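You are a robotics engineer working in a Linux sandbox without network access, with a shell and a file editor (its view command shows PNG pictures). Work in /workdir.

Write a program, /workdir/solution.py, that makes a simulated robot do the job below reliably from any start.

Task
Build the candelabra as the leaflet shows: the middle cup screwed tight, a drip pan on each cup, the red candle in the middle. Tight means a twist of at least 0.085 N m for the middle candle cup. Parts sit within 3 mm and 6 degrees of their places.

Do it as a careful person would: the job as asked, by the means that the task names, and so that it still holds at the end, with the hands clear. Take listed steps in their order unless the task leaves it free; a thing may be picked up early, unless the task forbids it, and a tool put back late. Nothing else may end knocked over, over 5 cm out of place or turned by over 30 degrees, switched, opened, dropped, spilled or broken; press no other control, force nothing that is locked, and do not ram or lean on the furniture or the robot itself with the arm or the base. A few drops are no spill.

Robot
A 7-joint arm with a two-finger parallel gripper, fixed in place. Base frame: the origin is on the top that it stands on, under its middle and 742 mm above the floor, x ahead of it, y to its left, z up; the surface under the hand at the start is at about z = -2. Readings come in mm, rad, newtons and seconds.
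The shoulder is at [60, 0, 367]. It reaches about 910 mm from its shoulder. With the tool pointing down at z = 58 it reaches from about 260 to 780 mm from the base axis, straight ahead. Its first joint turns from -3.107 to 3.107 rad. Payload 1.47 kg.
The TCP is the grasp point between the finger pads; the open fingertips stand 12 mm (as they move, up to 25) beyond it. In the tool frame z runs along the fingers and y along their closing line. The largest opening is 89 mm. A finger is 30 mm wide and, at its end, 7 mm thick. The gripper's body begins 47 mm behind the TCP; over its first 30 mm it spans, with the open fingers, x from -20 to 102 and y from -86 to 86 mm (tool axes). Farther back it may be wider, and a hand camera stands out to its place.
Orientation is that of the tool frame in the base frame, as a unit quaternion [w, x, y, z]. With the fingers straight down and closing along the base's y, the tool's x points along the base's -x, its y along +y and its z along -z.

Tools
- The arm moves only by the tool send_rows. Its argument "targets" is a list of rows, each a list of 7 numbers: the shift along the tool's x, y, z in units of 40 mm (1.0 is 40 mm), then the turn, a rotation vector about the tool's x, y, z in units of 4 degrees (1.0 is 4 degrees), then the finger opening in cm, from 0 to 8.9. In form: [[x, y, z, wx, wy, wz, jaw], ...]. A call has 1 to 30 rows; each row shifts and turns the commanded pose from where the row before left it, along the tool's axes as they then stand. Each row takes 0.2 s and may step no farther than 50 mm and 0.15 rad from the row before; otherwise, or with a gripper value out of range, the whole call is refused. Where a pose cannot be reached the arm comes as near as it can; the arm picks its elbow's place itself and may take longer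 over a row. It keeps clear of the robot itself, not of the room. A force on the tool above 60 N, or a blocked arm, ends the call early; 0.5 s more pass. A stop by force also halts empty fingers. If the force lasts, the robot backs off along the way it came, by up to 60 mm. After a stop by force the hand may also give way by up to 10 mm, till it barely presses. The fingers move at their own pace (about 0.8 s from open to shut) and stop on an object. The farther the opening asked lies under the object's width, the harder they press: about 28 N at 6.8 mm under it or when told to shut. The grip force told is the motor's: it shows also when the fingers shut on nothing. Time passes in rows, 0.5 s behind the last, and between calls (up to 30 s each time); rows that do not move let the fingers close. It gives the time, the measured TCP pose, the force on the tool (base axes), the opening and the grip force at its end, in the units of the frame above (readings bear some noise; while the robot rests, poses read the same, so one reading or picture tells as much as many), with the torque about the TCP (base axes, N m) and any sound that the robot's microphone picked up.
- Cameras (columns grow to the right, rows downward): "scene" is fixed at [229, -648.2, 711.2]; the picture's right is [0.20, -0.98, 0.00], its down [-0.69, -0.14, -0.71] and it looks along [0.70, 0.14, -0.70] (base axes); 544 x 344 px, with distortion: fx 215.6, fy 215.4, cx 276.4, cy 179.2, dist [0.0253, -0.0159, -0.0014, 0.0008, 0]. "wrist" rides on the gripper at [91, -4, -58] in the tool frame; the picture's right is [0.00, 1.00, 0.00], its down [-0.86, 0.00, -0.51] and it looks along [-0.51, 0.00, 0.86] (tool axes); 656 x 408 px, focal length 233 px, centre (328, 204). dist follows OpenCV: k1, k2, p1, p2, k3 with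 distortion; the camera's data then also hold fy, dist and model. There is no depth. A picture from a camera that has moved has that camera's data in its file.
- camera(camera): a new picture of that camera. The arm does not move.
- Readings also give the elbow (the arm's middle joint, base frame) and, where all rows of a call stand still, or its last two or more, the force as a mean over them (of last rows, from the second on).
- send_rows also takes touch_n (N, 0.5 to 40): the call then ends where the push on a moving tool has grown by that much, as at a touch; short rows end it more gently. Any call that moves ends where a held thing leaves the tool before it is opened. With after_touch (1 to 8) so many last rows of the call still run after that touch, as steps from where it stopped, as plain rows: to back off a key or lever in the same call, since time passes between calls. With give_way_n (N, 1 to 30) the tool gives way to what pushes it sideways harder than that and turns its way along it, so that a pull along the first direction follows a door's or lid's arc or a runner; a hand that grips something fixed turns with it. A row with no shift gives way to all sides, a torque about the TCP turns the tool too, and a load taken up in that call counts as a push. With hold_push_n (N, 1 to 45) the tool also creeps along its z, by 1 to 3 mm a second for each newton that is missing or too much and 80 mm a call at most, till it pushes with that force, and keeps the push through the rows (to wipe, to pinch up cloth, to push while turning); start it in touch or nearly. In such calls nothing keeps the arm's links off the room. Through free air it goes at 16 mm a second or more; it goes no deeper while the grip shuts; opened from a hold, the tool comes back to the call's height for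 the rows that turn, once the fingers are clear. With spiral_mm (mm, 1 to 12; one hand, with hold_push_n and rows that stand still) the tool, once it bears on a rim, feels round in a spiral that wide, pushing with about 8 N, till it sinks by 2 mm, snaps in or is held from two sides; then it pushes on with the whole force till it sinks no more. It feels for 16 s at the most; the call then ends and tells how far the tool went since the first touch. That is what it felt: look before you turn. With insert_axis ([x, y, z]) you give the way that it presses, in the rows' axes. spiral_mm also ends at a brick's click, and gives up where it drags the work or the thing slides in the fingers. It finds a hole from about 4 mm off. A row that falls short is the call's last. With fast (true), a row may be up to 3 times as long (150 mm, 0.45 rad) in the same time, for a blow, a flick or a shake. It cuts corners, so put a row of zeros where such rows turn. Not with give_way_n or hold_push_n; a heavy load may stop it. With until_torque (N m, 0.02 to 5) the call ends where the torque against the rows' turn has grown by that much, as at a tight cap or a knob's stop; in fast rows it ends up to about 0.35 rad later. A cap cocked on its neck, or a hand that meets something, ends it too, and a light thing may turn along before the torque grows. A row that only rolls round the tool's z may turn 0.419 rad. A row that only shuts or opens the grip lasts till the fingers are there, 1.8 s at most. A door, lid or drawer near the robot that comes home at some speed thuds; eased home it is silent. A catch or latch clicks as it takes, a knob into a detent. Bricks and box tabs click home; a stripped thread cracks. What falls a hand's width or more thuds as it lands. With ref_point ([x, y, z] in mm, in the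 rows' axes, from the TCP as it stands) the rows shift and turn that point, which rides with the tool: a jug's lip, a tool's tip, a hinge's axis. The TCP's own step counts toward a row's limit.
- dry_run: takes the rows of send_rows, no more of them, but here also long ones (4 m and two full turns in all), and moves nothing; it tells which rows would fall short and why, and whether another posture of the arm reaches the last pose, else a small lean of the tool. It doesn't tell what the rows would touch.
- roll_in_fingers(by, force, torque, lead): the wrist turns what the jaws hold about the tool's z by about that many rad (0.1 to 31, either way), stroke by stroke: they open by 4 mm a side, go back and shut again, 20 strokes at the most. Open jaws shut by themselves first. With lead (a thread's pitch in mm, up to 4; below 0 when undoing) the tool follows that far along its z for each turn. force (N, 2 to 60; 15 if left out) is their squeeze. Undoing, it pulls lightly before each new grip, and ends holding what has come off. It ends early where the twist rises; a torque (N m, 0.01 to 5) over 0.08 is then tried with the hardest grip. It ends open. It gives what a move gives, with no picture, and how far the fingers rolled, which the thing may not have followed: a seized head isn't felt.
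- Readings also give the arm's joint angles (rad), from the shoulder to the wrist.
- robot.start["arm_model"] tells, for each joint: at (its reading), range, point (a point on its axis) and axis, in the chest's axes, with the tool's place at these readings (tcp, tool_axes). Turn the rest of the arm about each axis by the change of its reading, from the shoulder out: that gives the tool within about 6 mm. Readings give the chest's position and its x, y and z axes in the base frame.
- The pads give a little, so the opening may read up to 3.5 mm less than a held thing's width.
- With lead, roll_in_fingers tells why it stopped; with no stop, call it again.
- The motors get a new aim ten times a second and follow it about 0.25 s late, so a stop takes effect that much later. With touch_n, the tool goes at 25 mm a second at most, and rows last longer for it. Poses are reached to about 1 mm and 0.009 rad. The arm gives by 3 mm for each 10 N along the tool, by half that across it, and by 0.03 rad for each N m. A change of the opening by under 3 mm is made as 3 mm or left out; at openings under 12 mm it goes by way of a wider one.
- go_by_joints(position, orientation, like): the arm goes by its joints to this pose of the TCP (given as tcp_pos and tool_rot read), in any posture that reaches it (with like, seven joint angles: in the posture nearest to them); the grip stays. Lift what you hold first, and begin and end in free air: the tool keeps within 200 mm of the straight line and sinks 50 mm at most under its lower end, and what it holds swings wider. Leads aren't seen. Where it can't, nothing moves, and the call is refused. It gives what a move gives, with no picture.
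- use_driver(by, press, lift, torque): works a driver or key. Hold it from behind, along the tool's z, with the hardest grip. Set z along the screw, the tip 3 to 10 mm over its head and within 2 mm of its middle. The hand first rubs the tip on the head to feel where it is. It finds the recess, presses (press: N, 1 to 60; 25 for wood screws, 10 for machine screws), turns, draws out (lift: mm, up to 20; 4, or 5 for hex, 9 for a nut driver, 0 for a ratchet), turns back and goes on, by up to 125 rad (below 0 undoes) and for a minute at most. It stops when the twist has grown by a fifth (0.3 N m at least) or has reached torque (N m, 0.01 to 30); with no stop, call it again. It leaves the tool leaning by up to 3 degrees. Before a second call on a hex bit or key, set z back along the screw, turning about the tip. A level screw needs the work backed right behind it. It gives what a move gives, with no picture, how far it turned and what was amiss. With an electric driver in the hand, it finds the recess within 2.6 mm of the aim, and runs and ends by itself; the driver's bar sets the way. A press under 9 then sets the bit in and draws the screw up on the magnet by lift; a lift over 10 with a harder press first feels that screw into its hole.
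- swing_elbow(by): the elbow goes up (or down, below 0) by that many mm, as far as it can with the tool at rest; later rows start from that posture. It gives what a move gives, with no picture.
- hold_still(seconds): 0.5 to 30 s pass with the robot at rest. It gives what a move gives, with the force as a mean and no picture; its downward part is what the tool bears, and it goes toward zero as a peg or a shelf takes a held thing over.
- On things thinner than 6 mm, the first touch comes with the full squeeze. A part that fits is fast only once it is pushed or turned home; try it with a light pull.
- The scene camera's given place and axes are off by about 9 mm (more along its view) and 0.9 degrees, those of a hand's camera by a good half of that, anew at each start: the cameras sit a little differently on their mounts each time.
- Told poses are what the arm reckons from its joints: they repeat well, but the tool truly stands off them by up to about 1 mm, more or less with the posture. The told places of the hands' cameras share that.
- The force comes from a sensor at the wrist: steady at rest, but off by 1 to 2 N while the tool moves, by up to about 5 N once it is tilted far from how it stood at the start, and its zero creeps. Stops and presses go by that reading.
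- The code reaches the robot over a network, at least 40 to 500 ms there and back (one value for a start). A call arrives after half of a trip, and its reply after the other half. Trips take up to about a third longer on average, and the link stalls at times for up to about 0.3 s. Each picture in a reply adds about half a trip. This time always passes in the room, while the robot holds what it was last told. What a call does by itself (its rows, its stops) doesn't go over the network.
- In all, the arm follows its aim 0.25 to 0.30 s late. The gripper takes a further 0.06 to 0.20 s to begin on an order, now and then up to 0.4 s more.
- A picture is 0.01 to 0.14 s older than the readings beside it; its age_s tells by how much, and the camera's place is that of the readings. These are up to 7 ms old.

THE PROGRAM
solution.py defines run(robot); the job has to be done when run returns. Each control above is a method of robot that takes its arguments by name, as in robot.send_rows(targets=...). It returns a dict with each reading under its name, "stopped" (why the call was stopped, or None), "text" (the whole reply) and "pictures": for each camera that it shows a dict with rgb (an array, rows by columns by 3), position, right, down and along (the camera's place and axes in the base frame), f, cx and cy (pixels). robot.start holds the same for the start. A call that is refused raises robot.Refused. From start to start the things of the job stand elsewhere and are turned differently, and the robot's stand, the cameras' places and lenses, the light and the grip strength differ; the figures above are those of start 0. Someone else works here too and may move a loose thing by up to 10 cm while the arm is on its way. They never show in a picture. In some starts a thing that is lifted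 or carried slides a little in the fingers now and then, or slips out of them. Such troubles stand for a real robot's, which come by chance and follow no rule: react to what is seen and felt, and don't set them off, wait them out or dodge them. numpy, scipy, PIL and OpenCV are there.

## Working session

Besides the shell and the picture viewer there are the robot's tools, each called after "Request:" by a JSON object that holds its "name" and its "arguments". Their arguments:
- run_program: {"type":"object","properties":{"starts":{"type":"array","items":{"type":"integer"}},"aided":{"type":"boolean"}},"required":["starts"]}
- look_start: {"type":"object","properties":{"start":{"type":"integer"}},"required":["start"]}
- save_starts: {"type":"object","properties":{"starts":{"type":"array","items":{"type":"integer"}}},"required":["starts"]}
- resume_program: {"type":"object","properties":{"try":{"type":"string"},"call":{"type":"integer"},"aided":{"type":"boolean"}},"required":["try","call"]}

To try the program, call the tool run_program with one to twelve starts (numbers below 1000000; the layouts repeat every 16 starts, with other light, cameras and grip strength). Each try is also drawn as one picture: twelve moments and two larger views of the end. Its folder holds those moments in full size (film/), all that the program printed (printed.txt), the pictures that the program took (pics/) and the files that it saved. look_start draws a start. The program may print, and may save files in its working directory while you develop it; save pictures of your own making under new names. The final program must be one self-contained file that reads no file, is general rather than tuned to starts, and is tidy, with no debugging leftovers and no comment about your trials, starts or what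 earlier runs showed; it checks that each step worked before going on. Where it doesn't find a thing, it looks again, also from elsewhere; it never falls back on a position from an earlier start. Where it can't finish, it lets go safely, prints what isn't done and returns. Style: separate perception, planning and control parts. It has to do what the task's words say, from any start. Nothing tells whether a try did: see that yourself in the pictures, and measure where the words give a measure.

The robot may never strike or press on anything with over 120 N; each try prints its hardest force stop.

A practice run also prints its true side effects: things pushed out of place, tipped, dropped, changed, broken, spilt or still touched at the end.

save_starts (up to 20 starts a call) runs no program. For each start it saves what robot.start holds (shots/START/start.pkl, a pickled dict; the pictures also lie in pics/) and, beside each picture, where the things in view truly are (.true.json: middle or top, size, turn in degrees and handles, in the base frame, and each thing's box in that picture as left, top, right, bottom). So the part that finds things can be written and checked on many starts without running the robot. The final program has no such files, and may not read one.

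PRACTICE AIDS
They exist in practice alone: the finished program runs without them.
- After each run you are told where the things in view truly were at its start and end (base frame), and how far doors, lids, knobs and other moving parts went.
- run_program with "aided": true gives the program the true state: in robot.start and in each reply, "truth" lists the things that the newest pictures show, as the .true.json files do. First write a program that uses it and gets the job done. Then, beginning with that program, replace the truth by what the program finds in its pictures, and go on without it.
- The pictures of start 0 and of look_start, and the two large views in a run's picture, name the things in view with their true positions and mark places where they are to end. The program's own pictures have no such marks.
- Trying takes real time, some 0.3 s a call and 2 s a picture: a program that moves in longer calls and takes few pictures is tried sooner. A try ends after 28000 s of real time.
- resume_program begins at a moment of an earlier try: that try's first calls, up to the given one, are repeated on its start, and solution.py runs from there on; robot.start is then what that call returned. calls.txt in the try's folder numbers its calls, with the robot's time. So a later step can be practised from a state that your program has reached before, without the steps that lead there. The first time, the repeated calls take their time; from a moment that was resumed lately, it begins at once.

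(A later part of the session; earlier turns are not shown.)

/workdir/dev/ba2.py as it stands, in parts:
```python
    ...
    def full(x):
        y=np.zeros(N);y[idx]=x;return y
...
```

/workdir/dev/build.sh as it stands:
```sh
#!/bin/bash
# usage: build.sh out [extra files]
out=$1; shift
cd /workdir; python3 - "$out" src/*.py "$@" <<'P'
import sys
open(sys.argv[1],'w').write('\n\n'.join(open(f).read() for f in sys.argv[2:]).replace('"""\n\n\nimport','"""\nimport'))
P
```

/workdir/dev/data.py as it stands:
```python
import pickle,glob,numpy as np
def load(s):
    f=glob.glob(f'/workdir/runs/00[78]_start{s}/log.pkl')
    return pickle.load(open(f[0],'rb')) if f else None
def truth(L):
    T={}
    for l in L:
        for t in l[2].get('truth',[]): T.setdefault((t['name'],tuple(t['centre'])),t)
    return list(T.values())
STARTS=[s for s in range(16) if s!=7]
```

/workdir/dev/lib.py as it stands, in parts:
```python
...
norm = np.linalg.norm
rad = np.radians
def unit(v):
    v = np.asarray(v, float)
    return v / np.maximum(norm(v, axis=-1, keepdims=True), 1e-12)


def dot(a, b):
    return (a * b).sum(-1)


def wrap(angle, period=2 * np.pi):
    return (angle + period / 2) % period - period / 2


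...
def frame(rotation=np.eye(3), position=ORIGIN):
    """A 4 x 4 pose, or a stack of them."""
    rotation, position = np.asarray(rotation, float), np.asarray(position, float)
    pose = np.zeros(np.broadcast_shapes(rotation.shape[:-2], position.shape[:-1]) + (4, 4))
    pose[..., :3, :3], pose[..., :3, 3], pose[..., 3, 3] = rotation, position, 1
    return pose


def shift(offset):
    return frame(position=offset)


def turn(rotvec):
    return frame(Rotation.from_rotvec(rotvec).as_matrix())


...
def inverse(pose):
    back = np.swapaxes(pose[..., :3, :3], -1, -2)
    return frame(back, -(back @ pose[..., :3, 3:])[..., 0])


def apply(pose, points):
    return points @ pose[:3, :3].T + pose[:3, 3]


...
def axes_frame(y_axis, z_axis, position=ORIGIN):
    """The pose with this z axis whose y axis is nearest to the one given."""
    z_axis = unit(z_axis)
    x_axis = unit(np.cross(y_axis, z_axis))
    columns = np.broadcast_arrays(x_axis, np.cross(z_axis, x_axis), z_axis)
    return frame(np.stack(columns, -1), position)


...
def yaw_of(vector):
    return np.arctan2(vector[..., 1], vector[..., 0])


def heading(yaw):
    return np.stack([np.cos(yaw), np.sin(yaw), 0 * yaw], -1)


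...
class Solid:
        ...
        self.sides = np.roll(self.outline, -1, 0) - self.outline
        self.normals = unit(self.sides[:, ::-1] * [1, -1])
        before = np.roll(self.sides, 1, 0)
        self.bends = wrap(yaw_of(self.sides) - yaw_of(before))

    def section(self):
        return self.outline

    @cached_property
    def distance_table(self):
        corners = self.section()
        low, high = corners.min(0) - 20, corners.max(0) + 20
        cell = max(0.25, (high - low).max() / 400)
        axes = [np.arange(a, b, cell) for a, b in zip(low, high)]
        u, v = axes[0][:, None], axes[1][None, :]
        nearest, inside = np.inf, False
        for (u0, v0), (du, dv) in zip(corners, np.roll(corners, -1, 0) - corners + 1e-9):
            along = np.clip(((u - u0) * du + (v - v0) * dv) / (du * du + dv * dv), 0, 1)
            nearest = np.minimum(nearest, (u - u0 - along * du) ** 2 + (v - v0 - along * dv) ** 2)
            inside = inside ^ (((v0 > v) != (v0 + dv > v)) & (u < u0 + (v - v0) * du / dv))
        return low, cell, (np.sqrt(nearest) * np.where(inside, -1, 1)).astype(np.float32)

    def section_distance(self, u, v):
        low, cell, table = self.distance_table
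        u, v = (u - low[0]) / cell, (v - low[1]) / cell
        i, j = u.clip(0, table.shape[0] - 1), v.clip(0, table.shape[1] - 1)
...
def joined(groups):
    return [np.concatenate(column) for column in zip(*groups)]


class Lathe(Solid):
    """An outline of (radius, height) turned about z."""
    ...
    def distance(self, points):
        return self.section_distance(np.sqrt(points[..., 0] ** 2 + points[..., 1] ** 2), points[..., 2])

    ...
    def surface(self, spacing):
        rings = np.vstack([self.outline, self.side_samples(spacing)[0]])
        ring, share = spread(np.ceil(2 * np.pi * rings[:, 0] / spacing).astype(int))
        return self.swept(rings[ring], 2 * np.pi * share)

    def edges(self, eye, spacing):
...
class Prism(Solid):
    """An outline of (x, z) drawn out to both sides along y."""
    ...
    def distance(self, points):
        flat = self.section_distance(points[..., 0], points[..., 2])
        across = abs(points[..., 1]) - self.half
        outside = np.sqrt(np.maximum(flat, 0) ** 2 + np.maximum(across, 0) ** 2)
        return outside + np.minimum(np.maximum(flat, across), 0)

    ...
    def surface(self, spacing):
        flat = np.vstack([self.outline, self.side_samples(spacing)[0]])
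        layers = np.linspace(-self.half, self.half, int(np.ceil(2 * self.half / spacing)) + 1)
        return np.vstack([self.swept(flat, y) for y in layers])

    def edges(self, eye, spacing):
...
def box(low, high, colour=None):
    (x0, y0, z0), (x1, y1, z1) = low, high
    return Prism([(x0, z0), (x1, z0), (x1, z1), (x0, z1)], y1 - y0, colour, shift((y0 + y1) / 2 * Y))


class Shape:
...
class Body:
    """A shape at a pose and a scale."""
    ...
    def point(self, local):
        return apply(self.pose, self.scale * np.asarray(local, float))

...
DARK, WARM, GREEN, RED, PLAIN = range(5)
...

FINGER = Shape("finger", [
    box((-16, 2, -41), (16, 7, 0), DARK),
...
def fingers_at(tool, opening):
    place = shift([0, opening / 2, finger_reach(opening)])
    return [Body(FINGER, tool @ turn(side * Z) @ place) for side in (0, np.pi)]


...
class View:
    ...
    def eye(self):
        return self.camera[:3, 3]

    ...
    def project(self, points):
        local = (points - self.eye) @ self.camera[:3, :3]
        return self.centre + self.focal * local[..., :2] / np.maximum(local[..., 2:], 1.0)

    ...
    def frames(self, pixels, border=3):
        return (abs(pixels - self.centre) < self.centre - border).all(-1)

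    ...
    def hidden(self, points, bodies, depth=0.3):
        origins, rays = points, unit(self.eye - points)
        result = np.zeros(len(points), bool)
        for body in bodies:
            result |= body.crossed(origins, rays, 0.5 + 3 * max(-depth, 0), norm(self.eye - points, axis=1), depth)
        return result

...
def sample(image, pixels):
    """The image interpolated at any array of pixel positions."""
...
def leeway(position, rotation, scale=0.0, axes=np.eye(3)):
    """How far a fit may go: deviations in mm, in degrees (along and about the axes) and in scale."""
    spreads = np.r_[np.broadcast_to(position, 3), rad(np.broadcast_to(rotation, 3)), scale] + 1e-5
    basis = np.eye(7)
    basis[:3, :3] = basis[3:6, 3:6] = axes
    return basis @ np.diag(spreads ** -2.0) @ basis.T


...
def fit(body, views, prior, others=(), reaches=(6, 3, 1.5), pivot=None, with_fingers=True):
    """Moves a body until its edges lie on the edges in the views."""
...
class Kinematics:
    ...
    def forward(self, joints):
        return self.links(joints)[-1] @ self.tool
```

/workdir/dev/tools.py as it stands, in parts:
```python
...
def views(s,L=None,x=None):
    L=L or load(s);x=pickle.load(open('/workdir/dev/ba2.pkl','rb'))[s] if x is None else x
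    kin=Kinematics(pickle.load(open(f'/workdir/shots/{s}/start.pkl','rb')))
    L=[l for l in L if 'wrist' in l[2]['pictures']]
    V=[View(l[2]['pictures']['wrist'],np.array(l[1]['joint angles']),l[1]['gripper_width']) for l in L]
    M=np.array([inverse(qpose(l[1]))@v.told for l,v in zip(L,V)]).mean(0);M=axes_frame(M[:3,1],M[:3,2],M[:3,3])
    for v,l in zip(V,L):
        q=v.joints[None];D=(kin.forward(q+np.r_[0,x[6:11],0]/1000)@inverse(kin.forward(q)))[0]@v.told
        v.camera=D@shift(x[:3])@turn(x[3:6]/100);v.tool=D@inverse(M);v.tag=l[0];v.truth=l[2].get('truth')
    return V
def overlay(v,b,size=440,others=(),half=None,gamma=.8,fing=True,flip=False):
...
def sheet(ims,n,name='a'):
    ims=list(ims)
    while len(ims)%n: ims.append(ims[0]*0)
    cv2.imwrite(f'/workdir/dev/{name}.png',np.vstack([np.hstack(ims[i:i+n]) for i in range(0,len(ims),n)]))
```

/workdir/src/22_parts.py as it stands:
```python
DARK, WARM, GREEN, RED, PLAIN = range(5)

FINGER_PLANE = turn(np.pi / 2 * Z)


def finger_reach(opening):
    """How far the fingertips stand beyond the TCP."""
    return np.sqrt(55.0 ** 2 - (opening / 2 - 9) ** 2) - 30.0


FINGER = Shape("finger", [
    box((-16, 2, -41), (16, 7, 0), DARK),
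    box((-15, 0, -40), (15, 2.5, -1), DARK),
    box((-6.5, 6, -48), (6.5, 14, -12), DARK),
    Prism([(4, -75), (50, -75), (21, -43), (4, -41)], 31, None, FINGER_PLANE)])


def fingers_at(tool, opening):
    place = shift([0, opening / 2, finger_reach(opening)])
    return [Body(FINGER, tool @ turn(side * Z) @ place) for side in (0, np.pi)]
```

View /workdir/dev/a.png

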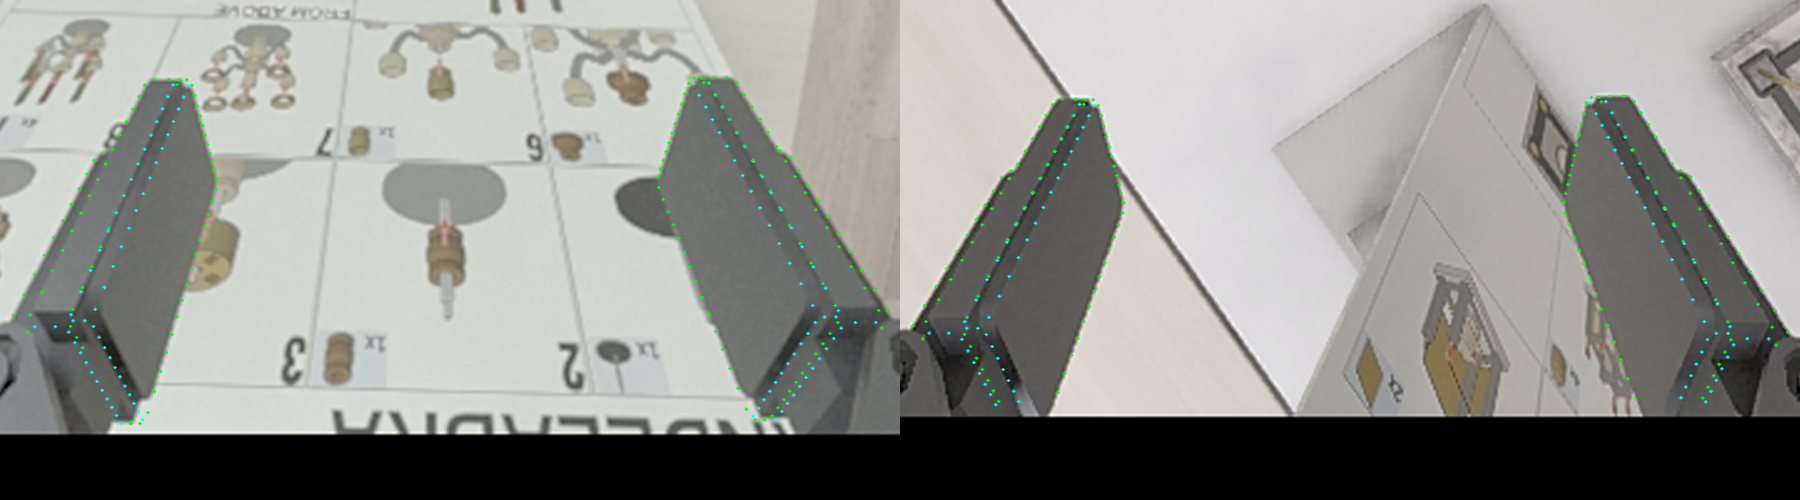

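```bash
cd /workdir
cat > dev/t2.py <<'E'
from tools import *
def top(v,z,c=(0,0),h=250,n=500):
    g=np.linspace(h,-h,n);P=np.stack([g[:,None]+0*g+c[0],g[None]+0*g[:,None]+c[1],np.full((n,n),z)],-1)
    px=v.project(P);im=sample(v.image,px)*v.frames(px)[...,None];im=(255*(im/255)**.5).astype(np.uint8)[:,:,::-1].copy()
    for k in range(0,n,50): im[k,::4]=(0,255,0);im[::4,k]=(0,255,0)
    im[n//2]=(0,0,255);im[:,n//2]=(0,0,255)
    return im
L=pickle.load(open('/workdir/runs/006_start5/log.pkl','rb'));V=views(5,L);print([v.eye.round() for v in V])
sheet([top(v,100) for v in V[:1]+[views(13)[0],views(2)[2]]],3)
import json
for s in (2,8,11,15,7):
    j=json.load(open(glob.glob(f'/workdir/shots/{s}/pics/*scene.json')[0]));print(s,j)
E
cd dev; python3 t2.py
```

```text
[array([455.,  43., 448.]), array([527., 105., 401.])]
2 {'position': [221.3, 640.9, 707.9], 'right': [-0.9908, -0.1352, 0.0], 'down': [-0.0944, 0.6923, -0.7154], 'along': [0.0967, -0.7089, -0.6987], 'f': 285.4, 'cx': 261.3, 'cy': 179.7, 'fy': 284.9, 'dist': [-0.0133, 0.022, -0.0007, 0.0, 0], 'model': 'radial', 'age_s': 0.045}
8 {'position': [218.0, -639.7, 710.4], 'right': [0.9826, 0.1856, 0.0], 'down': [0.1063, -0.5626, -0.8199], 'along': [-0.1522, 0.8057, -0.5725], 'f': 217.2, 'cx': 255.7, 'cy': 163.0, 'fy': 217.7, 'dist': [-0.0199, -0.0038, -0.0006, -0.0013, 0], 'model': 'radial', 'age_s': 0.048}
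11 {'position': [222.5, -640.7, 711.7], 'right': [0.9679, -0.2514, 0.0], 'down': [-0.1653, -0.6365, -0.7533], 'along': [0.1894, 0.7291, -0.6577], 'f': 266.3, 'cx': 288.2, 'cy': 174.7, 'fy': 266.4, 'dist': [-0.0412, 0.02, -0.0017, -0.0001, 0], 'model': 'radial', 'age_s': 0.122}
15 {'position': [402.0, 494.7, 700.9], 'right': [-0.9316, -0.3635, 0.0], 'down': [-0.3262, 0.8361, -0.4411], 'along': [0.1603, -0.4109, -0.8975], 'f': 220.0, 'cx': 275.5, 'cy': 168.5, 'fy': 219.0, 'dist': [0.0215, 0.0081, 0.0012, 0.0005, 0], 'model': 'radial', 'age_s': 0.121}
7 {'position': [396.1, 641.3, 704.9], 'right': [-0.9131, 0.4076, 0.0], 'down': [0.2729, 0.6114, -0.7428], 'along': [-0.3028, -0.6783, -0.6695], 'f': 265.3, 'cx': 273.1, 'cy': 172.9, 'fy': 265.1, 'dist': [-0.0342, 0.0037, -0.0013, 0.002, 0], 'model': 'radial', 'age_s': 0.08}
```

View /workdir/dev/a.png

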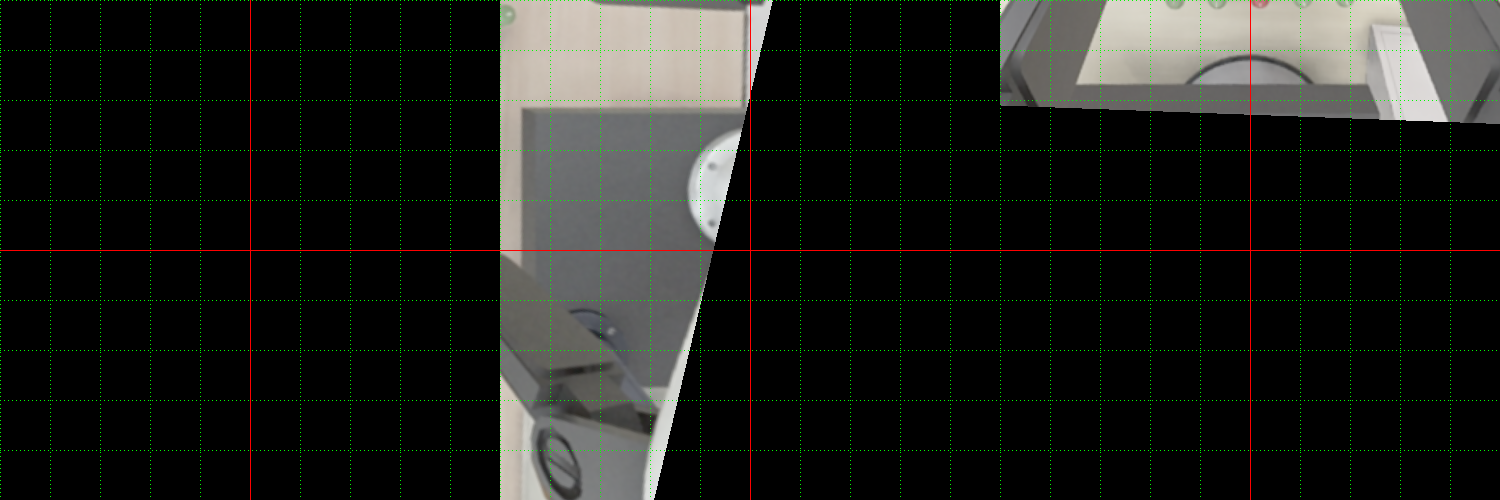

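```bash
cd /workdir && cat > dev/t2.py <<'E'
from tools import *
out=[]
for s in (2,11,15):
    c=pickle.load(open(f'/workdir/shots/{s}/start.pkl','rb'))['pictures']['scene']
    R=np.array([c['right'],c['down'],c['along']]);K=np.array([[c['f'],0,c['cx']-.5],[0,c['fy'],c['cy']-.5],[0,0,1]])
    im=cv2.resize((255*(c['rgb'][:,:,::-1]/255)**.6).astype(np.uint8),None,fx=2,fy=2)
    sh=Shape('s',[box((-137,-85,75),(137,215,100),DARK),Lathe([(0,0),(30,0),(30,600),(0,600)],DARK,shift([-95,170,100]))])
    P=Body(sh).edges(c['position'],12)[0]
    px=cv2.projectPoints((P-c['position'])@R.T,np.zeros(3),np.zeros(3),K,c['dist'])[0][:,0]
    for p in px: cv2.circle(im,tuple((p*2+.5).astype(int)),1,(0,255,0),-1)
    m=np.median(px,0)*2;x=int(np.clip(m[0]-250,0,588));out.append(im[100:600,x:x+500])
sheet(out,3)
E
cd dev; python3 t2.py
```

```text
(no output)
```

View /workdir/dev/a.png

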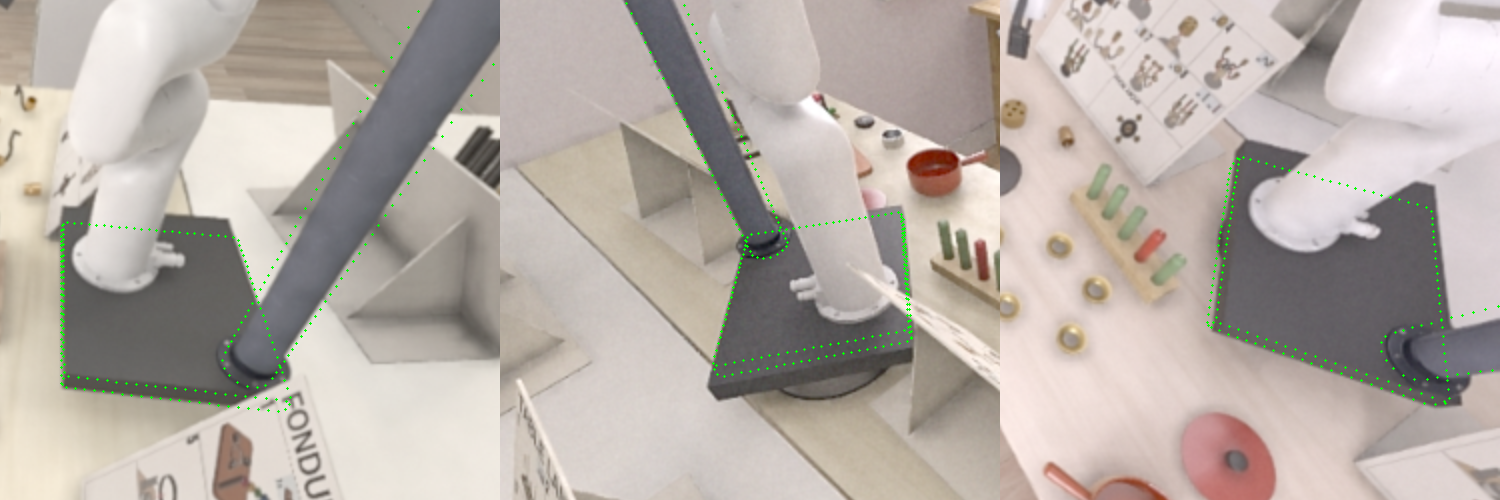

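```bash
cd /workdir && cat > src/32_calibration.py <<'E'
def told_tool(reading):
    w, x, y, z = reading["tool_rot"]
    return frame(Rotation.from_quat([x, y, z, w]).as_matrix(), reading["tcp_pos"])


def matched_features(views, tolerance):
    """Features that look alike in two views and whose sight lines meet to within so many pixels.

    Returns both views' numbers and both rays in camera axes.
    """
    groups = []
    for (i, a), (j, b) in itertools.combinations(enumerate(views), 2):
        (rays_a, looks_a), (rays_b, looks_b) = a.features, b.features
        if min(len(rays_a), len(rays_b)) < 3:
            continue
        planes = unit(np.cross(b.eye - a.eye, rays_a @ a.camera[:3, :3].T)) @ b.camera[:3, :3]
        apart = abs(planes.astype(np.float32) @ rays_b.T.astype(np.float32)) > tolerance / a.focal
        unlike = 1 - looks_a @ looks_b.T + apart
        best, second = np.partition(unlike, 1, axis=1)[:, :2].T
        keep = best < np.minimum(0.5 * second, 0.16)
        groups.append((np.full(keep.sum(), i), np.full(keep.sum(), j), rays_a[keep], rays_b[unlike[keep].argmin(1)]))
    return joined(groups)


class Calibration:
    """How the wrist camera truly sits on the hand, and how far the joints' zeros are off."""

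    SPREADS = np.r_[[6.0] * 3, [0.01] * 3, [0.002] * 5]

    def __init__(self, kinematics):
        self.kinematics = kinematics
        self.errors = np.zeros(11)
        self.told_mounts = []

    def correction(self, joints):
        """What takes told poses to true ones, for a stack of postures."""
        true = self.kinematics.forward(joints + np.r_[0, self.errors[6:], 0])
        return true @ inverse(self.kinematics.forward(joints))

    @property
    def seating(self):
        return shift(self.errors[:3]) @ turn(self.errors[3:6])

    @property
    def told_mount(self):
        mean = np.mean(self.told_mounts, 0)
        return axes_frame(*mean[:3, 1:].T)

    @property
    def mount(self):
        return self.told_mount @ self.seating

    def place(self, view):
        nominal = self.correction(view.joints[None])[0] @ view.told
        view.camera, view.tool = nominal @ self.seating, nominal @ inverse(self.told_mount)
        vars(view).pop("hand", None)

    def sight_lines(self, views, matches):
        cameras = self.correction(np.array([v.joints for v in views])) @ [v.told for v in views] @ self.seating
        a, b, rays_a, rays_b = matches
        return (cameras[a, :3, 3], np.einsum("nij,nj->ni", cameras[a, :3, :3], rays_a),
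                cameras[b, :3, 3], np.einsum("nij,nj->ni", cameras[b, :3, :3], rays_b))

    def misses(self, views, matches):
        """By how many pixels the two sight lines of each feature miss each other."""
        eye_a, a, eye_b, b = self.sight_lines(views, matches)
        plane_a, plane_b = np.cross(eye_a - eye_b, a), np.cross(eye_a - eye_b, b)
        return views[0].focal * dot(plane_a, b) / np.sqrt(dot(plane_a, plane_a) + dot(plane_b, plane_b) + 1)

    def tcp_by_fingers(self, views, reaches):
        """Where the outlines of the open fingers put the TCP, in the camera's frame."""
        fixed = [copy.copy(view) for view in views if abs(view.opening - views[-1].opening) < 0.3]
        for view in fixed:
            view.camera, view.hand = self.mount, []
        fingers = fit(fingers_at(np.eye(4), views[-1].opening), fixed, leeway(10, 0), reaches=reaches)
        return apply(inverse(self.mount), fingers.position)

    def solve(self, views):
        def residuals(scaled, matches, tcp):
            self.errors = scaled * self.SPREADS
            return np.r_[self.misses(views, matches), np.tile(np.r_[0.05 * scaled, 0.2 * apply(self.mount, tcp)], 200)]

        for tolerance, reaches in ((12, (24, 16, 10, 6, 3, 1.5)), (3, (3, 1.5, 1.5))):
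            evidence = matched_features(views, tolerance), self.tcp_by_fingers(views, reaches)
            self.errors = self.SPREADS * optimize.least_squares(
                residuals, self.errors / self.SPREADS, loss="cauchy", f_scale=tolerance / 8, ftol=1e-6, args=evidence).x
            for view in views:
                self.place(view)

    def feature_points(self, views):
        """The features that the views share, as points in space."""
        eye_a, a, eye_b, b = self.sight_lines(views, matched_features(views, 1.2))
        cosine = dot(a, b)
        depth = dot(eye_b - eye_a, a - cosine[:, None] * b) / (1 - cosine ** 2 + 1e-9)
        return (eye_a + depth[:, None] * a)[(cosine < np.cos(0.15)) & (depth > 60)]
E
python3 - <<'E'
p='/workdir/src/30_view.py';s=open(p).read()
s=s.replace('''    def set_table_colour(''','''    @cached_property
    def features(self):
        """The rays to distinctive spots, and how each spot looks."""
        sift = cv2.SIFT_create(1200, contrastThreshold=0.02, enable_precise_upscale=True)
        spots, looks = sift.detectAndCompute(cv2.cvtColor(self.rgb, cv2.COLOR_RGB2GRAY), self.uncovered([]))
        if not spots:
            return (), ()
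        return self.directions(np.array([spot.pt for spot in spots])), unit(np.sqrt(looks)).astype(np.float32)

    def set_table_colour(''')
s=s.replace('''        others = [b for b in (*others, *view.hand) if not b.shape.name == body.shape.name == "fingers"]
        keep[keep] = ~view.hidden(columns[0][keep], others, -size)''','''        keep[keep] = ~view.hidden(columns[0][keep], [*others, *view.hand], -size)''')
open(p,'w').write(s)
E
dev/build.sh dev/lib.py
cat > dev/t4.py <<'E'
from tools import *
def one(s):
    t0=time.time();V,cal=rawviews(s);cal.solve(V[:5]);e5=cal.errors.copy();cal.solve(V[:11]);e11=cal.errors.copy();P=cal.feature_points(V[:11]);lf=find_leaflets(P);cal.solve(V)
    print(s,(e5-cal.errors)[:3],(e11-cal.errors)[:3],[round(2*l.shape.solids[0].half) for l in lf],len(P),round(time.time()-t0))
    im=np.zeros((400,400,3),np.uint8)
    for l in lf:
        for p in l.surface[::7]: cv2.circle(im,(int(200-p[1]/4),int(300-p[0]/4)),0,(70,70,70))
    for p in P[(P[:,2]>20)&(P[:,2]<300)]:
        c=cv2.applyColorMap(np.uint8([[p[2]/300*255]]),cv2.COLORMAP_JET)[0,0];cv2.circle(im,(int(200-p[1]/4),int(300-p[0]/4)),1,c.tolist(),-1)
    cv2.putText(im,str(s),(5,20),0,.6,(255,255,255));return im
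sheet(pmap(one,STARTS),5)
E
cd dev; time python3 t4.py
```

```text
0 [ 0.29 -0.22  0.29] [ 0.09 -0.17  0.29] [400] 2753 5
3 [-0.53 -0.04  0.42] [-0.53  0.06  0.41] [455] 1755 4
5 [-0.05 -0.04  1.48] [-0.06  0.16  1.29] [] 1556 3
8 [-0.25  0.11  0.08] [-0.26  0.1   0.1 ] [470] 1331 3
10 [0.23 0.03 0.38] [ 0.06 -0.06  0.23] [486] 691 3
12 [-0.04  0.35  0.44] [-0.04  0.46  0.35] [400] 3070 5
14 [-0.42 -0.01  0.03] [-0.55  0.16 -0.03] [400] 1988 4
1 [ 0.05 -0.25  0.65] [-0.01  0.04  0.34] [559] 1071 3
2 [-0.45  0.14 -0.35] [-0.37  0.14 -0.35] [529, 540] 1874 3
4 [ 2.56 -1.04  2.48] [ 2.65 -0.95  2.4 ] [400] 2246 4
6 [-0.61 -0.94  0.35] [-0.28 -0.53  0.24] [456] 596 3
9 [-0.77  0.17  0.19] [-0.51  0.39  0.06] [462] 3012 5
11 [-0.45  0.06  0.69] [-0.41  0.11  0.69] [431] 2086 4
13 [ 0.11 -0.77  0.56] [ 0.21 -0.49  0.3 ] [400] 1569 4
15 [-0.21 -0.25  0.33] [-0.17 -0.14  0.31] [438] 3509 5
real	0m39.809s
user	1m12.121s
sys	0m2.587s
```

View /workdir/dev/a.png

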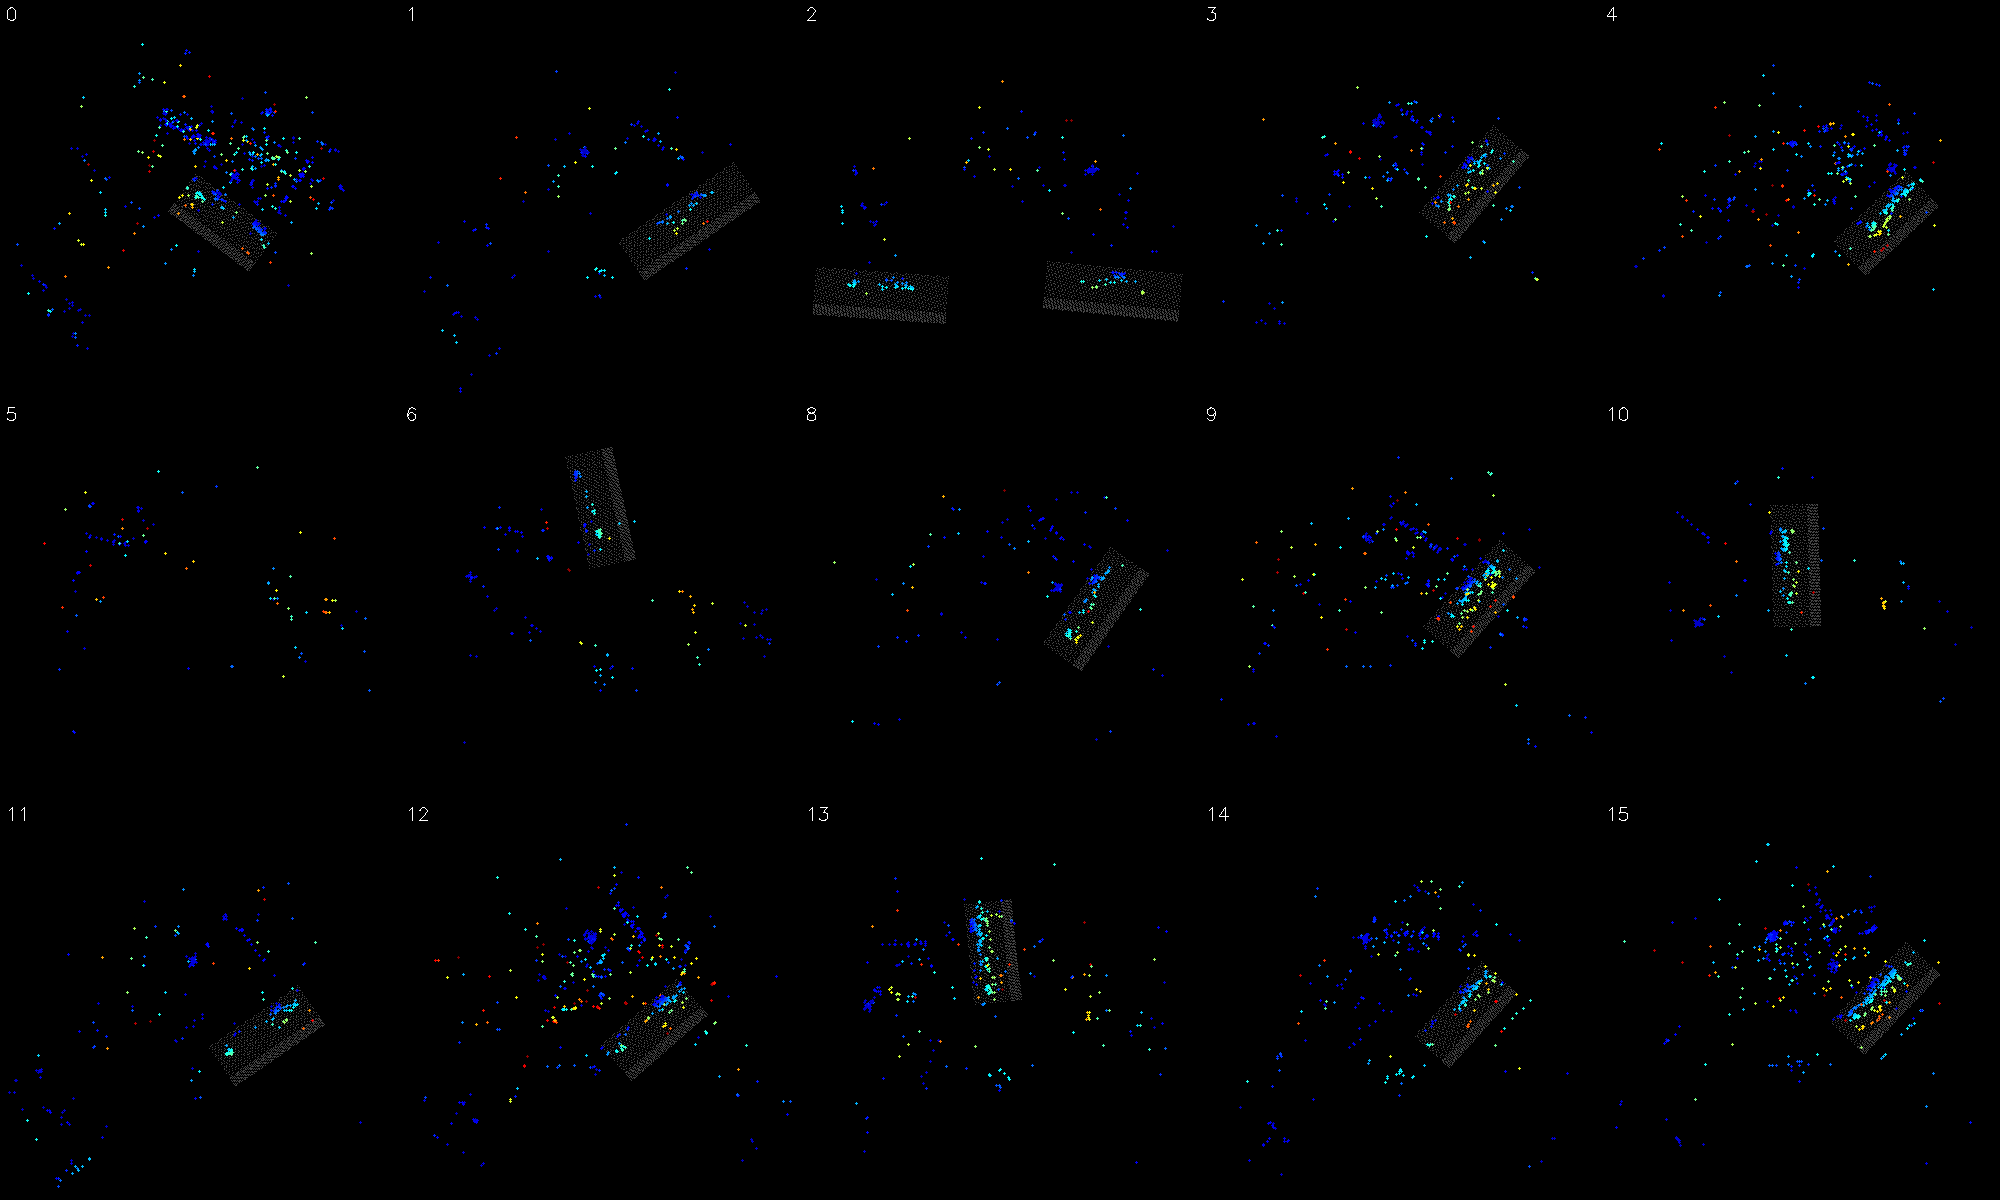

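```bash
cd /workdir && cat > dev/t5.py <<'E'
from tools import *
X0=pickle.load(open('ba2.pkl','rb'))
def one(s):
    V,cal=rawviews(s);x=X0[s];e=np.r_[x[:3],x[3:6]/100,x[6:11]/1000];cal.errors=e;M=cal.mount;o=[]
    for VV,r in ((V[:11],(24,16,10,6,3,1.5)),(V[:11],(3,1.5,1.5)),(V[:5],(3,1.5,1.5)),(V[13:18],(3,1.5,1.5)),(V[12:13],(3,1.5,1.5)),(V,(3,1.5,1.5))):
        o.append(apply(M,cal.tcp_by_fingers(VV,r)))
    print(s,*o,np.array([v.opening for v in V])[[0,1,2,12,18]])
pmap(one,STARTS)
E
cd dev; python3 t5.py
```

```text
1 [ 0.23  0.08 -0.18] [ 0.22  0.08 -0.18] [ 0.23  0.08 -0.19] [ 0.21  0.09 -0.17] [ 0.16  0.07 -0.18] [ 0.03  0.09 -0.01] [88.8 88.8 88.8 64.8 30. ]
3 [-0.28 -0.    0.19] [-0.28 -0.    0.19] [-0.27 -0.01  0.18] [-0.3  -0.01  0.2 ] [ 0.08 -0.01 -0.31] [-0.7  -0.02  0.56] [89.  89.  89.  64.6 30.4]
5 [0.17 0.04 0.09] [0.18 0.03 0.06] [0.18 0.04 0.07] [0.16 0.02 0.1 ] [0.12 0.02 0.04] [-0.74  0.    1.15] [88.8 88.8 88.8 64.8 30.1]
8 [-0.12 -0.54 -0.3 ] [-0.12 -0.54 -0.3 ] [-0.12 -0.53 -0.3 ] [-0.14 -0.51 -0.3 ] [-0.2  -0.52 -0.27] [-0.14 -0.55 -0.27] [88.8 88.8 88.8 64.8 29.5]
10 [0.35 0.01 0.  ] [0.35 0.   0.  ] [ 0.36  0.01 -0.01] [ 0.35  0.   -0.  ] [ 0.34  0.01 -0.16] [0.08 0.02 0.26] [88.7 88.7 88.7 64.7 30.4]
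12 [-0.06  0.05 -0.17] [-0.06  0.05 -0.17] [-0.07  0.12 -0.19] [-0.02  0.06 -0.18] [-0.05  0.07 -0.4 ] [-0.69 -0.    0.35] [88.9 88.9 88.9 64.8 29.7]
14 [-0.3   0.02 -0.02] [-0.29  0.02 -0.02] [-0.29  0.02 -0.03] [-0.31  0.   -0.02] [-0.24 -0.01 -0.13] [-0.53  0.    0.12] [88.8 88.8 88.8 64.7 30. ]
0 [ 0.31 -0.27  0.2 ] [ 0.3  -0.27  0.2 ] [ 0.29 -0.27  0.2 ] [ 0.29 -0.27  0.22] [ 0.1  -0.24  0.33] [ 0.1  -0.27  0.38] [88.8 88.8 88.8 64.9 29.6]
2 [-0.68  0.41  1.08] [-0.68  0.41  1.08] [-0.69  0.4   1.08] [-0.69  0.41  1.09] [-0.73  0.42  1.12] [-0.49  0.41  0.81] [88.8 88.8 88.8 64.8 29.5]
4 [ 0.21 -0.38 -1.5 ] [ 0.2  -0.39  0.2 ] [ 0.2  -0.38  0.2 ] [ 0.19 -0.39  0.22] [ 0.03 -0.35  0.41] [-0.14 -0.41  0.1 ] [88.7 88.7 88.7 64.8 30.4]
6 [ 0.06  0.05 -1.02] [ 0.06  0.05 -1.02] [ 0.06  0.04 -1.02] [ 0.06  0.04 -1.  ] [0.   0.05 0.69] [0.02 0.06 0.18] [88.8 88.8 88.8 64.8 30. ]
9 [-0.1  -0.06  0.06] [-0.1  -0.06  0.06] [-0.09 -0.03  0.06] [-0.08 -0.06  0.08] [-0.16 -0.04  0.07] [-0.15 -0.2   0.14] [88.8 88.8 88.8 64.8 30. ]
11 [0.28 0.01 0.18] [0.28 0.01 0.17] [0.28 0.01 0.17] [0.27 0.02 0.18] [ 0.2  -0.01  0.04] [-0.26  0.02  0.72] [88.8 88.8 88.8 64.8 29.6]
13 [-0.38 -0.5  -0.51] [-0.39 -0.5  -0.51] [-0.39 -0.49 -0.51] [-0.41 -0.5  -0.48] [-0.43 -0.51 -0.54] [-0.66 -0.54 -0.16] [88.8 88.8 88.8 64.8 30. ]
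15 [-0.03  0.04 -0.17] [-0.03  0.04 -0.16] [-0.03  0.04 -0.17] [-0.02  0.02 -0.18] [-0.12  0.   -0.18] [-0.33  0.03  0.14] [88.8 88.8 88.8 64.9 30. ]
```

```bash
cd /workdir && python3 - <<'E'
p='src/22_parts.py';s=open(p).read()
s=s.replace('''    box((-7.8, 6, -48), (7.8, 14, -11), DARK),
    Prism([(4, -75), (50, -75), (21, -43), (4, -41)], 31, None, turn(np.pi / 2 * Z))])''','''    box((-7.8, 6, -41), (7.8, 14, -11), DARK),
    Prism([(4, -75), (50, -75), (16, -36), (-0.8, -36), (-0.8, -43)], 33, None, turn(np.pi / 2 * Z))])''')
open(p,'w').write(s)
E
dev/build.sh dev/lib.py; cd dev; cat >> t5.py <<'E'
out=[]
for s in (4,6):
    V,cal=rawviews(s);x=X0[s];cal.errors=np.r_[x[:3],x[3:6]/100,x[6:11]/1000];v=V[14];cal.place(v);f=v.hand[0];v.hand=[]
    for sg in(0,1):
        b=Body(Shape('x',f.shape.solids[4*sg:4*sg+4]),f.pose);out.append(overlay(v,b,450,gamma=.5))
sheet(out,4)
E
python3 t5.py | cut -c1-90
```

```text
1 [ 0.22  0.08 -0.15] [ 0.22  0.08 -0.15] [ 0.23  0.08 -0.16] [ 0.21  0.09 -0.14] [ 0.15  
3 [-0.27 -0.01  0.18] [-0.28 -0.    0.19] [-0.27 -0.01  0.18] [-0.29 -0.01  0.2 ] [ 0.08 -
4 [ 0.21 -0.38 -1.52] [ 0.22 -0.38 -1.53] [ 0.21 -0.37 -1.53] [ 0.18 -0.38 -1.49] [ 0.05 -
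6 [ 0.06  0.04 -1.  ] [ 0.06  0.04 -1.  ] [ 0.07  0.04 -1.02] [ 0.06  0.04 -0.97] [ 0.03  
9 [-0.1  -0.06  0.06] [-0.1  -0.06  0.06] [-0.09 -0.03  0.06] [-0.09 -0.06  0.09] [-0.17 -
11 [0.27 0.01 0.22] [0.27 0.01 0.22] [0.27 0.01 0.22] [0.26 0.02 0.21] [ 0.19 -0.02  0.16]
13 [-0.4  -0.5  -0.51] [-0.39 -0.5  -0.52] [-0.39 -0.49 -0.52] [-0.42 -0.5  -0.48] [-0.42 
15 [-0.01  0.04 -0.24] [-0.    0.05 -0.23] [-0.01  0.04 -0.23] [-0.01  0.02 -0.23] [-0.1  
0 [ 0.31 -0.27  0.19] [ 0.31 -0.26  0.19] [ 0.3  -0.26  0.19] [ 0.3  -0.27  0.19] [ 0.09 -
2 [-0.69  0.41  1.17] [-0.69  0.41  1.17] [-0.69  0.41  1.17] [-0.7   0.41  1.19] [-0.72  
5 [0.16 0.04 0.11] [0.17 0.04 0.1 ] [0.16 0.04 0.11] [0.15 0.02 0.16] [0.11 0.02 0.13] [-0
8 [-0.14 -0.54 -0.25] [-0.14 -0.54 -0.24] [-0.14 -0.53 -0.25] [-0.15 -0.5  -0.23] [-0.2  -
10 [ 0.36  0.   -0.05] [ 0.35  0.   -0.05] [ 0.36  0.01 -0.06] [ 0.35  0.   -0.06] [ 0.33 
12 [-0.06  0.05 -0.2 ] [-0.06  0.05 -0.21] [-0.07  0.12 -0.21] [-0.04  0.07 -0.2 ] [-0.05 
14 [-0.29  0.02 -0.04] [-0.29  0.03 -0.04] [-0.28  0.02 -0.04] [-0.3   0.   -0.03] [-0.25 
```

View /workdir/dev/a.png

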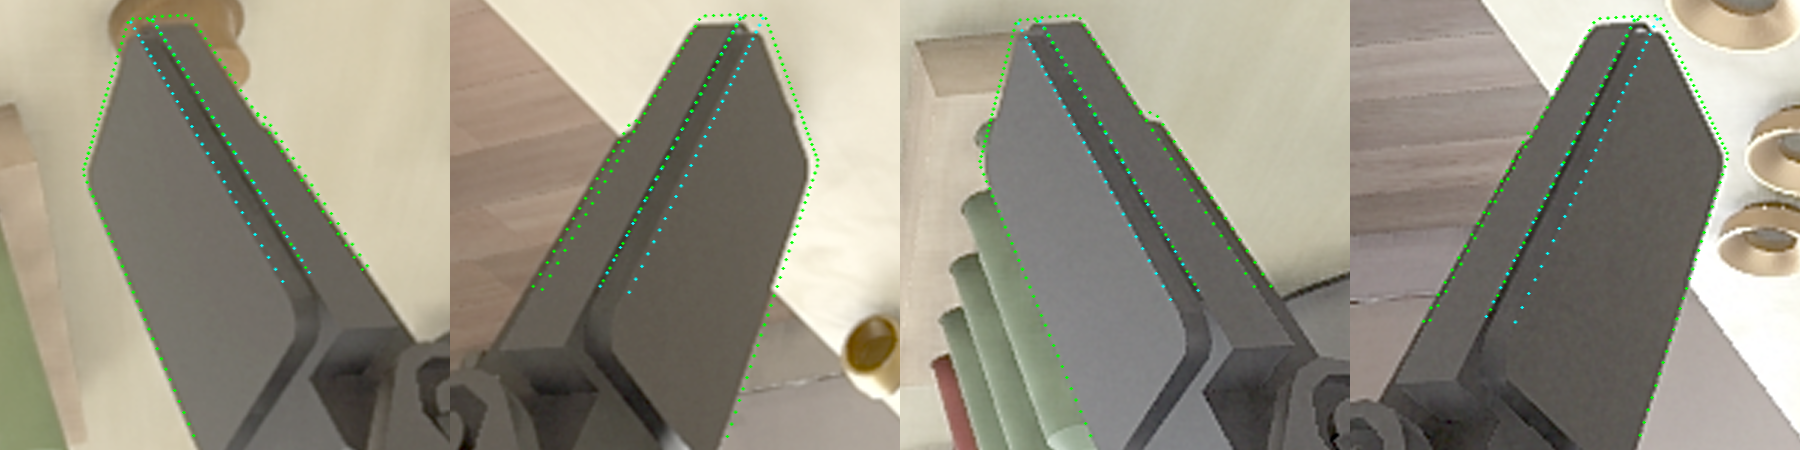

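```bash
cd /workdir && python3 - <<'E'
p='src/32_calibration.py';s=open(p).read()
s=s.replace('''if abs(view.opening - views[-1].opening) < 0.3]''','''if view.opening > WIDE_OPEN - 0.5]''').replace("fingers_at(np.eye(4), views[-1].opening)","fingers_at(np.eye(4), WIDE_OPEN)").replace("(3, (3, 1.5, 1.5))","(3, (6, 3, 1.5, 1.5))")
open(p,'w').write(s)
p='src/22_parts.py';s=open(p).read()
s=s.replace('FINGER = Shape(','WIDE_OPEN = 88.8\nFINGER = Shape(')
a=s.index("LEAFLET_SLOPE,");b=s.index("STAND =")
s=s[:a]+'''LEAFLET_WIDTH, LEAFLET_TOP, LEAFLET_LEAN = 410.0, 262.0, 0.532
LEAFLET = Shape("leaflet", [Prism([(0, 0), (-139, LEAFLET_TOP), (-147, LEAFLET_TOP), (-190, 0)], LEAFLET_WIDTH)])

'''+s[b:]
open(p,'w').write(s)
p='src/34_search.py';s=open(p).read()
a=s.index("def find_leaflets");b=s.index("def dark_discs")
s=s[:a]+'''def print_agreement(pose, across, views):
    """For strips up the face of a leaflet at this pose: how well the views agree on their print."""
    points = apply(pose, across[:, None, None] * Y + np.arange(25, 250, 2.0)[:, None] * (Z - LEAFLET_LEAN * X))
    total = energy = count = np.zeros(points.shape[:2])
    for view in views:
        pixels = view.project(points)
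        facing = dot(unit(view.eye - points), pose[:3, 0] + LEAFLET_LEAN * Z) > 0.25
        seen = facing & (sample(view.uncovered([]), pixels) > 0)
        light = np.log(sample(view.image, pixels)[..., 2] + 20)
        detail = seen * np.tanh(20 * (cv2.GaussianBlur(light, (0, 0), 1) - cv2.GaussianBlur(light, (0, 0), 3)))
        total, energy, count = total + detail, energy + detail ** 2, count + seen
    return (total ** 2 - energy).sum(1) / (((count - 1) * energy).sum(1) + 5)


def find_leaflets(points, views):
    """The leaflets, as sloping planes among the features that stand above the table."""
    points = points[(points[:, 2] > 30) & (points[:, 2] < LEAFLET_TOP) & (norm(points, axis=1) < 1200)]
    points = points[np.unique((points // 6).astype(int), axis=0, return_index=True)[1]]
    yaws, across = rad(np.arange(0, 360, 0.5)), np.arange(-450, 451, 2.0)
    leaflets = []
    while len(points) > 10:
        offsets = (heading(yaws) + LEAFLET_LEAN * Z) @ points.T
        votes = np.array([np.bincount((row + 1500.5).astype(int), minlength=3000) for row in offsets], np.float32)
        best, cell = np.unravel_index(cv2.GaussianBlur(votes, (13, 1), 2).argmax(), votes.shape)
        on_plane = abs(offsets[best] - cell + 1500) < 5
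        if on_plane.sum() < 10:
            break
        along = np.median(dot(points[on_plane], heading(yaws[best] + np.pi / 2)))
        pose = turn(yaws[best] * Z) @ shift([cell - 1500, along, 0])
        printed = ndimage.uniform_filter1d(print_agreement(pose, across, views), int(LEAFLET_WIDTH / 2), mode="constant")
        points = points[~on_plane]
        if printed.max() > 0.25:
            leaflets.append(Body(LEAFLET, pose @ shift(across[printed.argmax()] * Y)))
            points = points[leaflets[-1].distance(points) > 25]
        DBG.append((int(on_plane.sum()),round(float(printed.max()),2)))
    return leaflets
DBG=[]

'''+s[b:]
open(p,'w').write(s)
E
dev/build.sh dev/lib.py
cat > dev/t3.py <<'E'
from tools import *
def one(s):
    t0=time.time();V,cal=rawviews(s);DBG.clear()
    cal.solve(V[:11]);lf=find_leaflets(cal.feature_points(V[:11]),V[:11]);f=find_foot(V[:11],lf+[STAND]);col=table_colour_round(f,V[:11]);cal.solve(V);t1=time.time()
    for v in V: v.set_table_colour(col)
    T=[t for t in truth(load(s)) if 'foot' in t['name']][0];tp=[*T['centre'][:2],T['foot_top_z'][0]];ts=(T['size'][0]+T['size'][2])/253.3
    g=refine_foot(f,V[11:] if s not in(11,13) else V[:12]);t2=time.time()
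    r=find_rack(V[:12],g,lf+[STAND])
    print(s,len(lf),DBG[:5],len(DBG),(g.position-tp).round(1),round(g.scale/ts,3),round(np.degrees(wrap(yaw_of(g.pose[:3,0])-rad(T['yaw']),np.pi/2)),1),'rack',r and round(Agreement(r,V[:12],lf).share,2),'t',round(t1-t0),round(t2-t1),round(time.time()-t2),flush=True)
    v=best_views(V[:11],lf[0].point([20,0,100]) if lf else g.middle,1,lf)[0]
    return dict(errors=cal.errors,colour=col,foot=(g.pose,g.scale),leaf=[l.pose for l in lf],rack=r and r.pose),whole(v,lf+[g]+([r] if r else []))
R=pmap(one,STARTS);pickle.dump({s:r[0] for s,r in zip(STARTS,R)},open('cal.pkl','wb'));sheet([r[1] for r in R],3)
E
cd dev; time python3 t3.py
```

```text
1 1 [(30, 0.7)] 1 [-0.   0.   1.5] 0.998 -0.8 rack 0.79 t 3 1 1
0 1 [(76, 0.69), (26, 0.13), (25, 0.04), (20, 0.07), (15, 0.05)] 12 [0.4 0.1 1.5] 0.992 0.7 rack 0.75 t 7 1 1
2 2 [(33, 0.64), (29, 0.7), (12, 0.12)] 3 [-0.5 -0.5  2. ] 0.992 -2.8 rack 0.74 t 4 1 1
3 1 [(63, 0.71), (12, 0.19), (10, 0.07), (10, 0.05)] 4 [ 0.8 -0.3  1.8] 0.997 -3.8 rack 0.67 t 4 1 1
5 0 [] 0 [-0.2 -0.5  1.1] 0.998 0.2 rack 0.72 t 4 1 1
6 1 [(35, 0.72), (11, 0.13)] 2 [ 0.3 -0.9  2.2] 0.994 -1.0 rack 0.67 t 3 1 1
8 1 [(54, 0.76)] 1 [-0.2  0.2  2.2] 0.995 0.3 rack 0.69 t 4 1 1
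9 1 [(98, 0.79), (14, 0.06), (13, 0.05), (11, 0.11), (10, 0.04)] 5 [-0.5 -0.   0.8] 0.999 -1.4 rack 0.74 t 5 1 1
10 1 [(59, 0.72)] 1 [ 0.3 -0.1  2.3] 0.998 1.2 rack 0.74 t 3 1 1
11 2 [(50, 0.78), (11, 0.07), (10, 0.49)] 3 [-0.4  0.5  1. ] 0.998 -1.0 rack 0.8 t 4 1 1
12 1 [(69, 0.73), (22, 0.06), (18, 0.18), (20, 0.05), (13, 0.12)] 9 [-0.3 -0.3  1.2] 0.996 0.4 rack 0.7 t 6 1 1
13 1 [(111, 0.79), (10, 0.03)] 2 [0.1 0.4 0.9] 0.997 2.1 rack 0.78 t 5 1 1
14 1 [(62, 0.71), (23, 0.15), (17, 0.1), (15, 0.09), (12, 0.07)] 5 [-0.  -0.4  2. ] 0.991 -1.4 rack 0.71 t 4 1 1
15 1 [(149, 0.77), (32, 0.11), (24, 0.06), (29, 0.07), (16, 0.06)] 9 [-0.1  0.   1.6] 0.997 -1.7 rack 0.69 t 6 1 1multiprocessing.pool.RemoteTraceback: 
"""
Traceback (most recent call last):
  File "/workdir/dev/t3.py", line 4, in one
    cal.solve(V[:11]);lf=find_leaflets(cal.feature_points(V[:11]),V[:11]);f=find_foot(V[:11],lf+[STAND]);col=table_colour_round(f,V[:11]);cal.solve(V);t1=time.time()
                                                                                                             ~~~~~~~~~~~~~~~~~~^^^^^^^^^^
  File "/workdir/dev/lib.py", line 925, in table_colour_round
    ring = foot.point(90 * heading(np.linspace(0, 2 * np.pi, 60)))
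           ^^^^^^^^^^
AttributeError: 'NoneType' object has no attribute 'point'
"""

The above exception was the direct cause of the following exception:

Traceback (most recent call last):
  File "/workdir/dev/t3.py", line 12, in <module>
    R=pmap(one,STARTS);pickle.dump({s:r[0] for s,r in zip(STARTS,R)},open('cal.pkl','wb'));sheet([r[1] for r in R],3)
  File "/workdir/dev/tools.py", line 45, in pmap
    with mp.Pool(2) as p: return p.map(f,xs,1)
                                 ~~~~~^^^^^^^^
AttributeError: 'NoneType' object has no attribute 'point'

real	0m47.461s
user	1m27.919s
sys	0m2.193s
```

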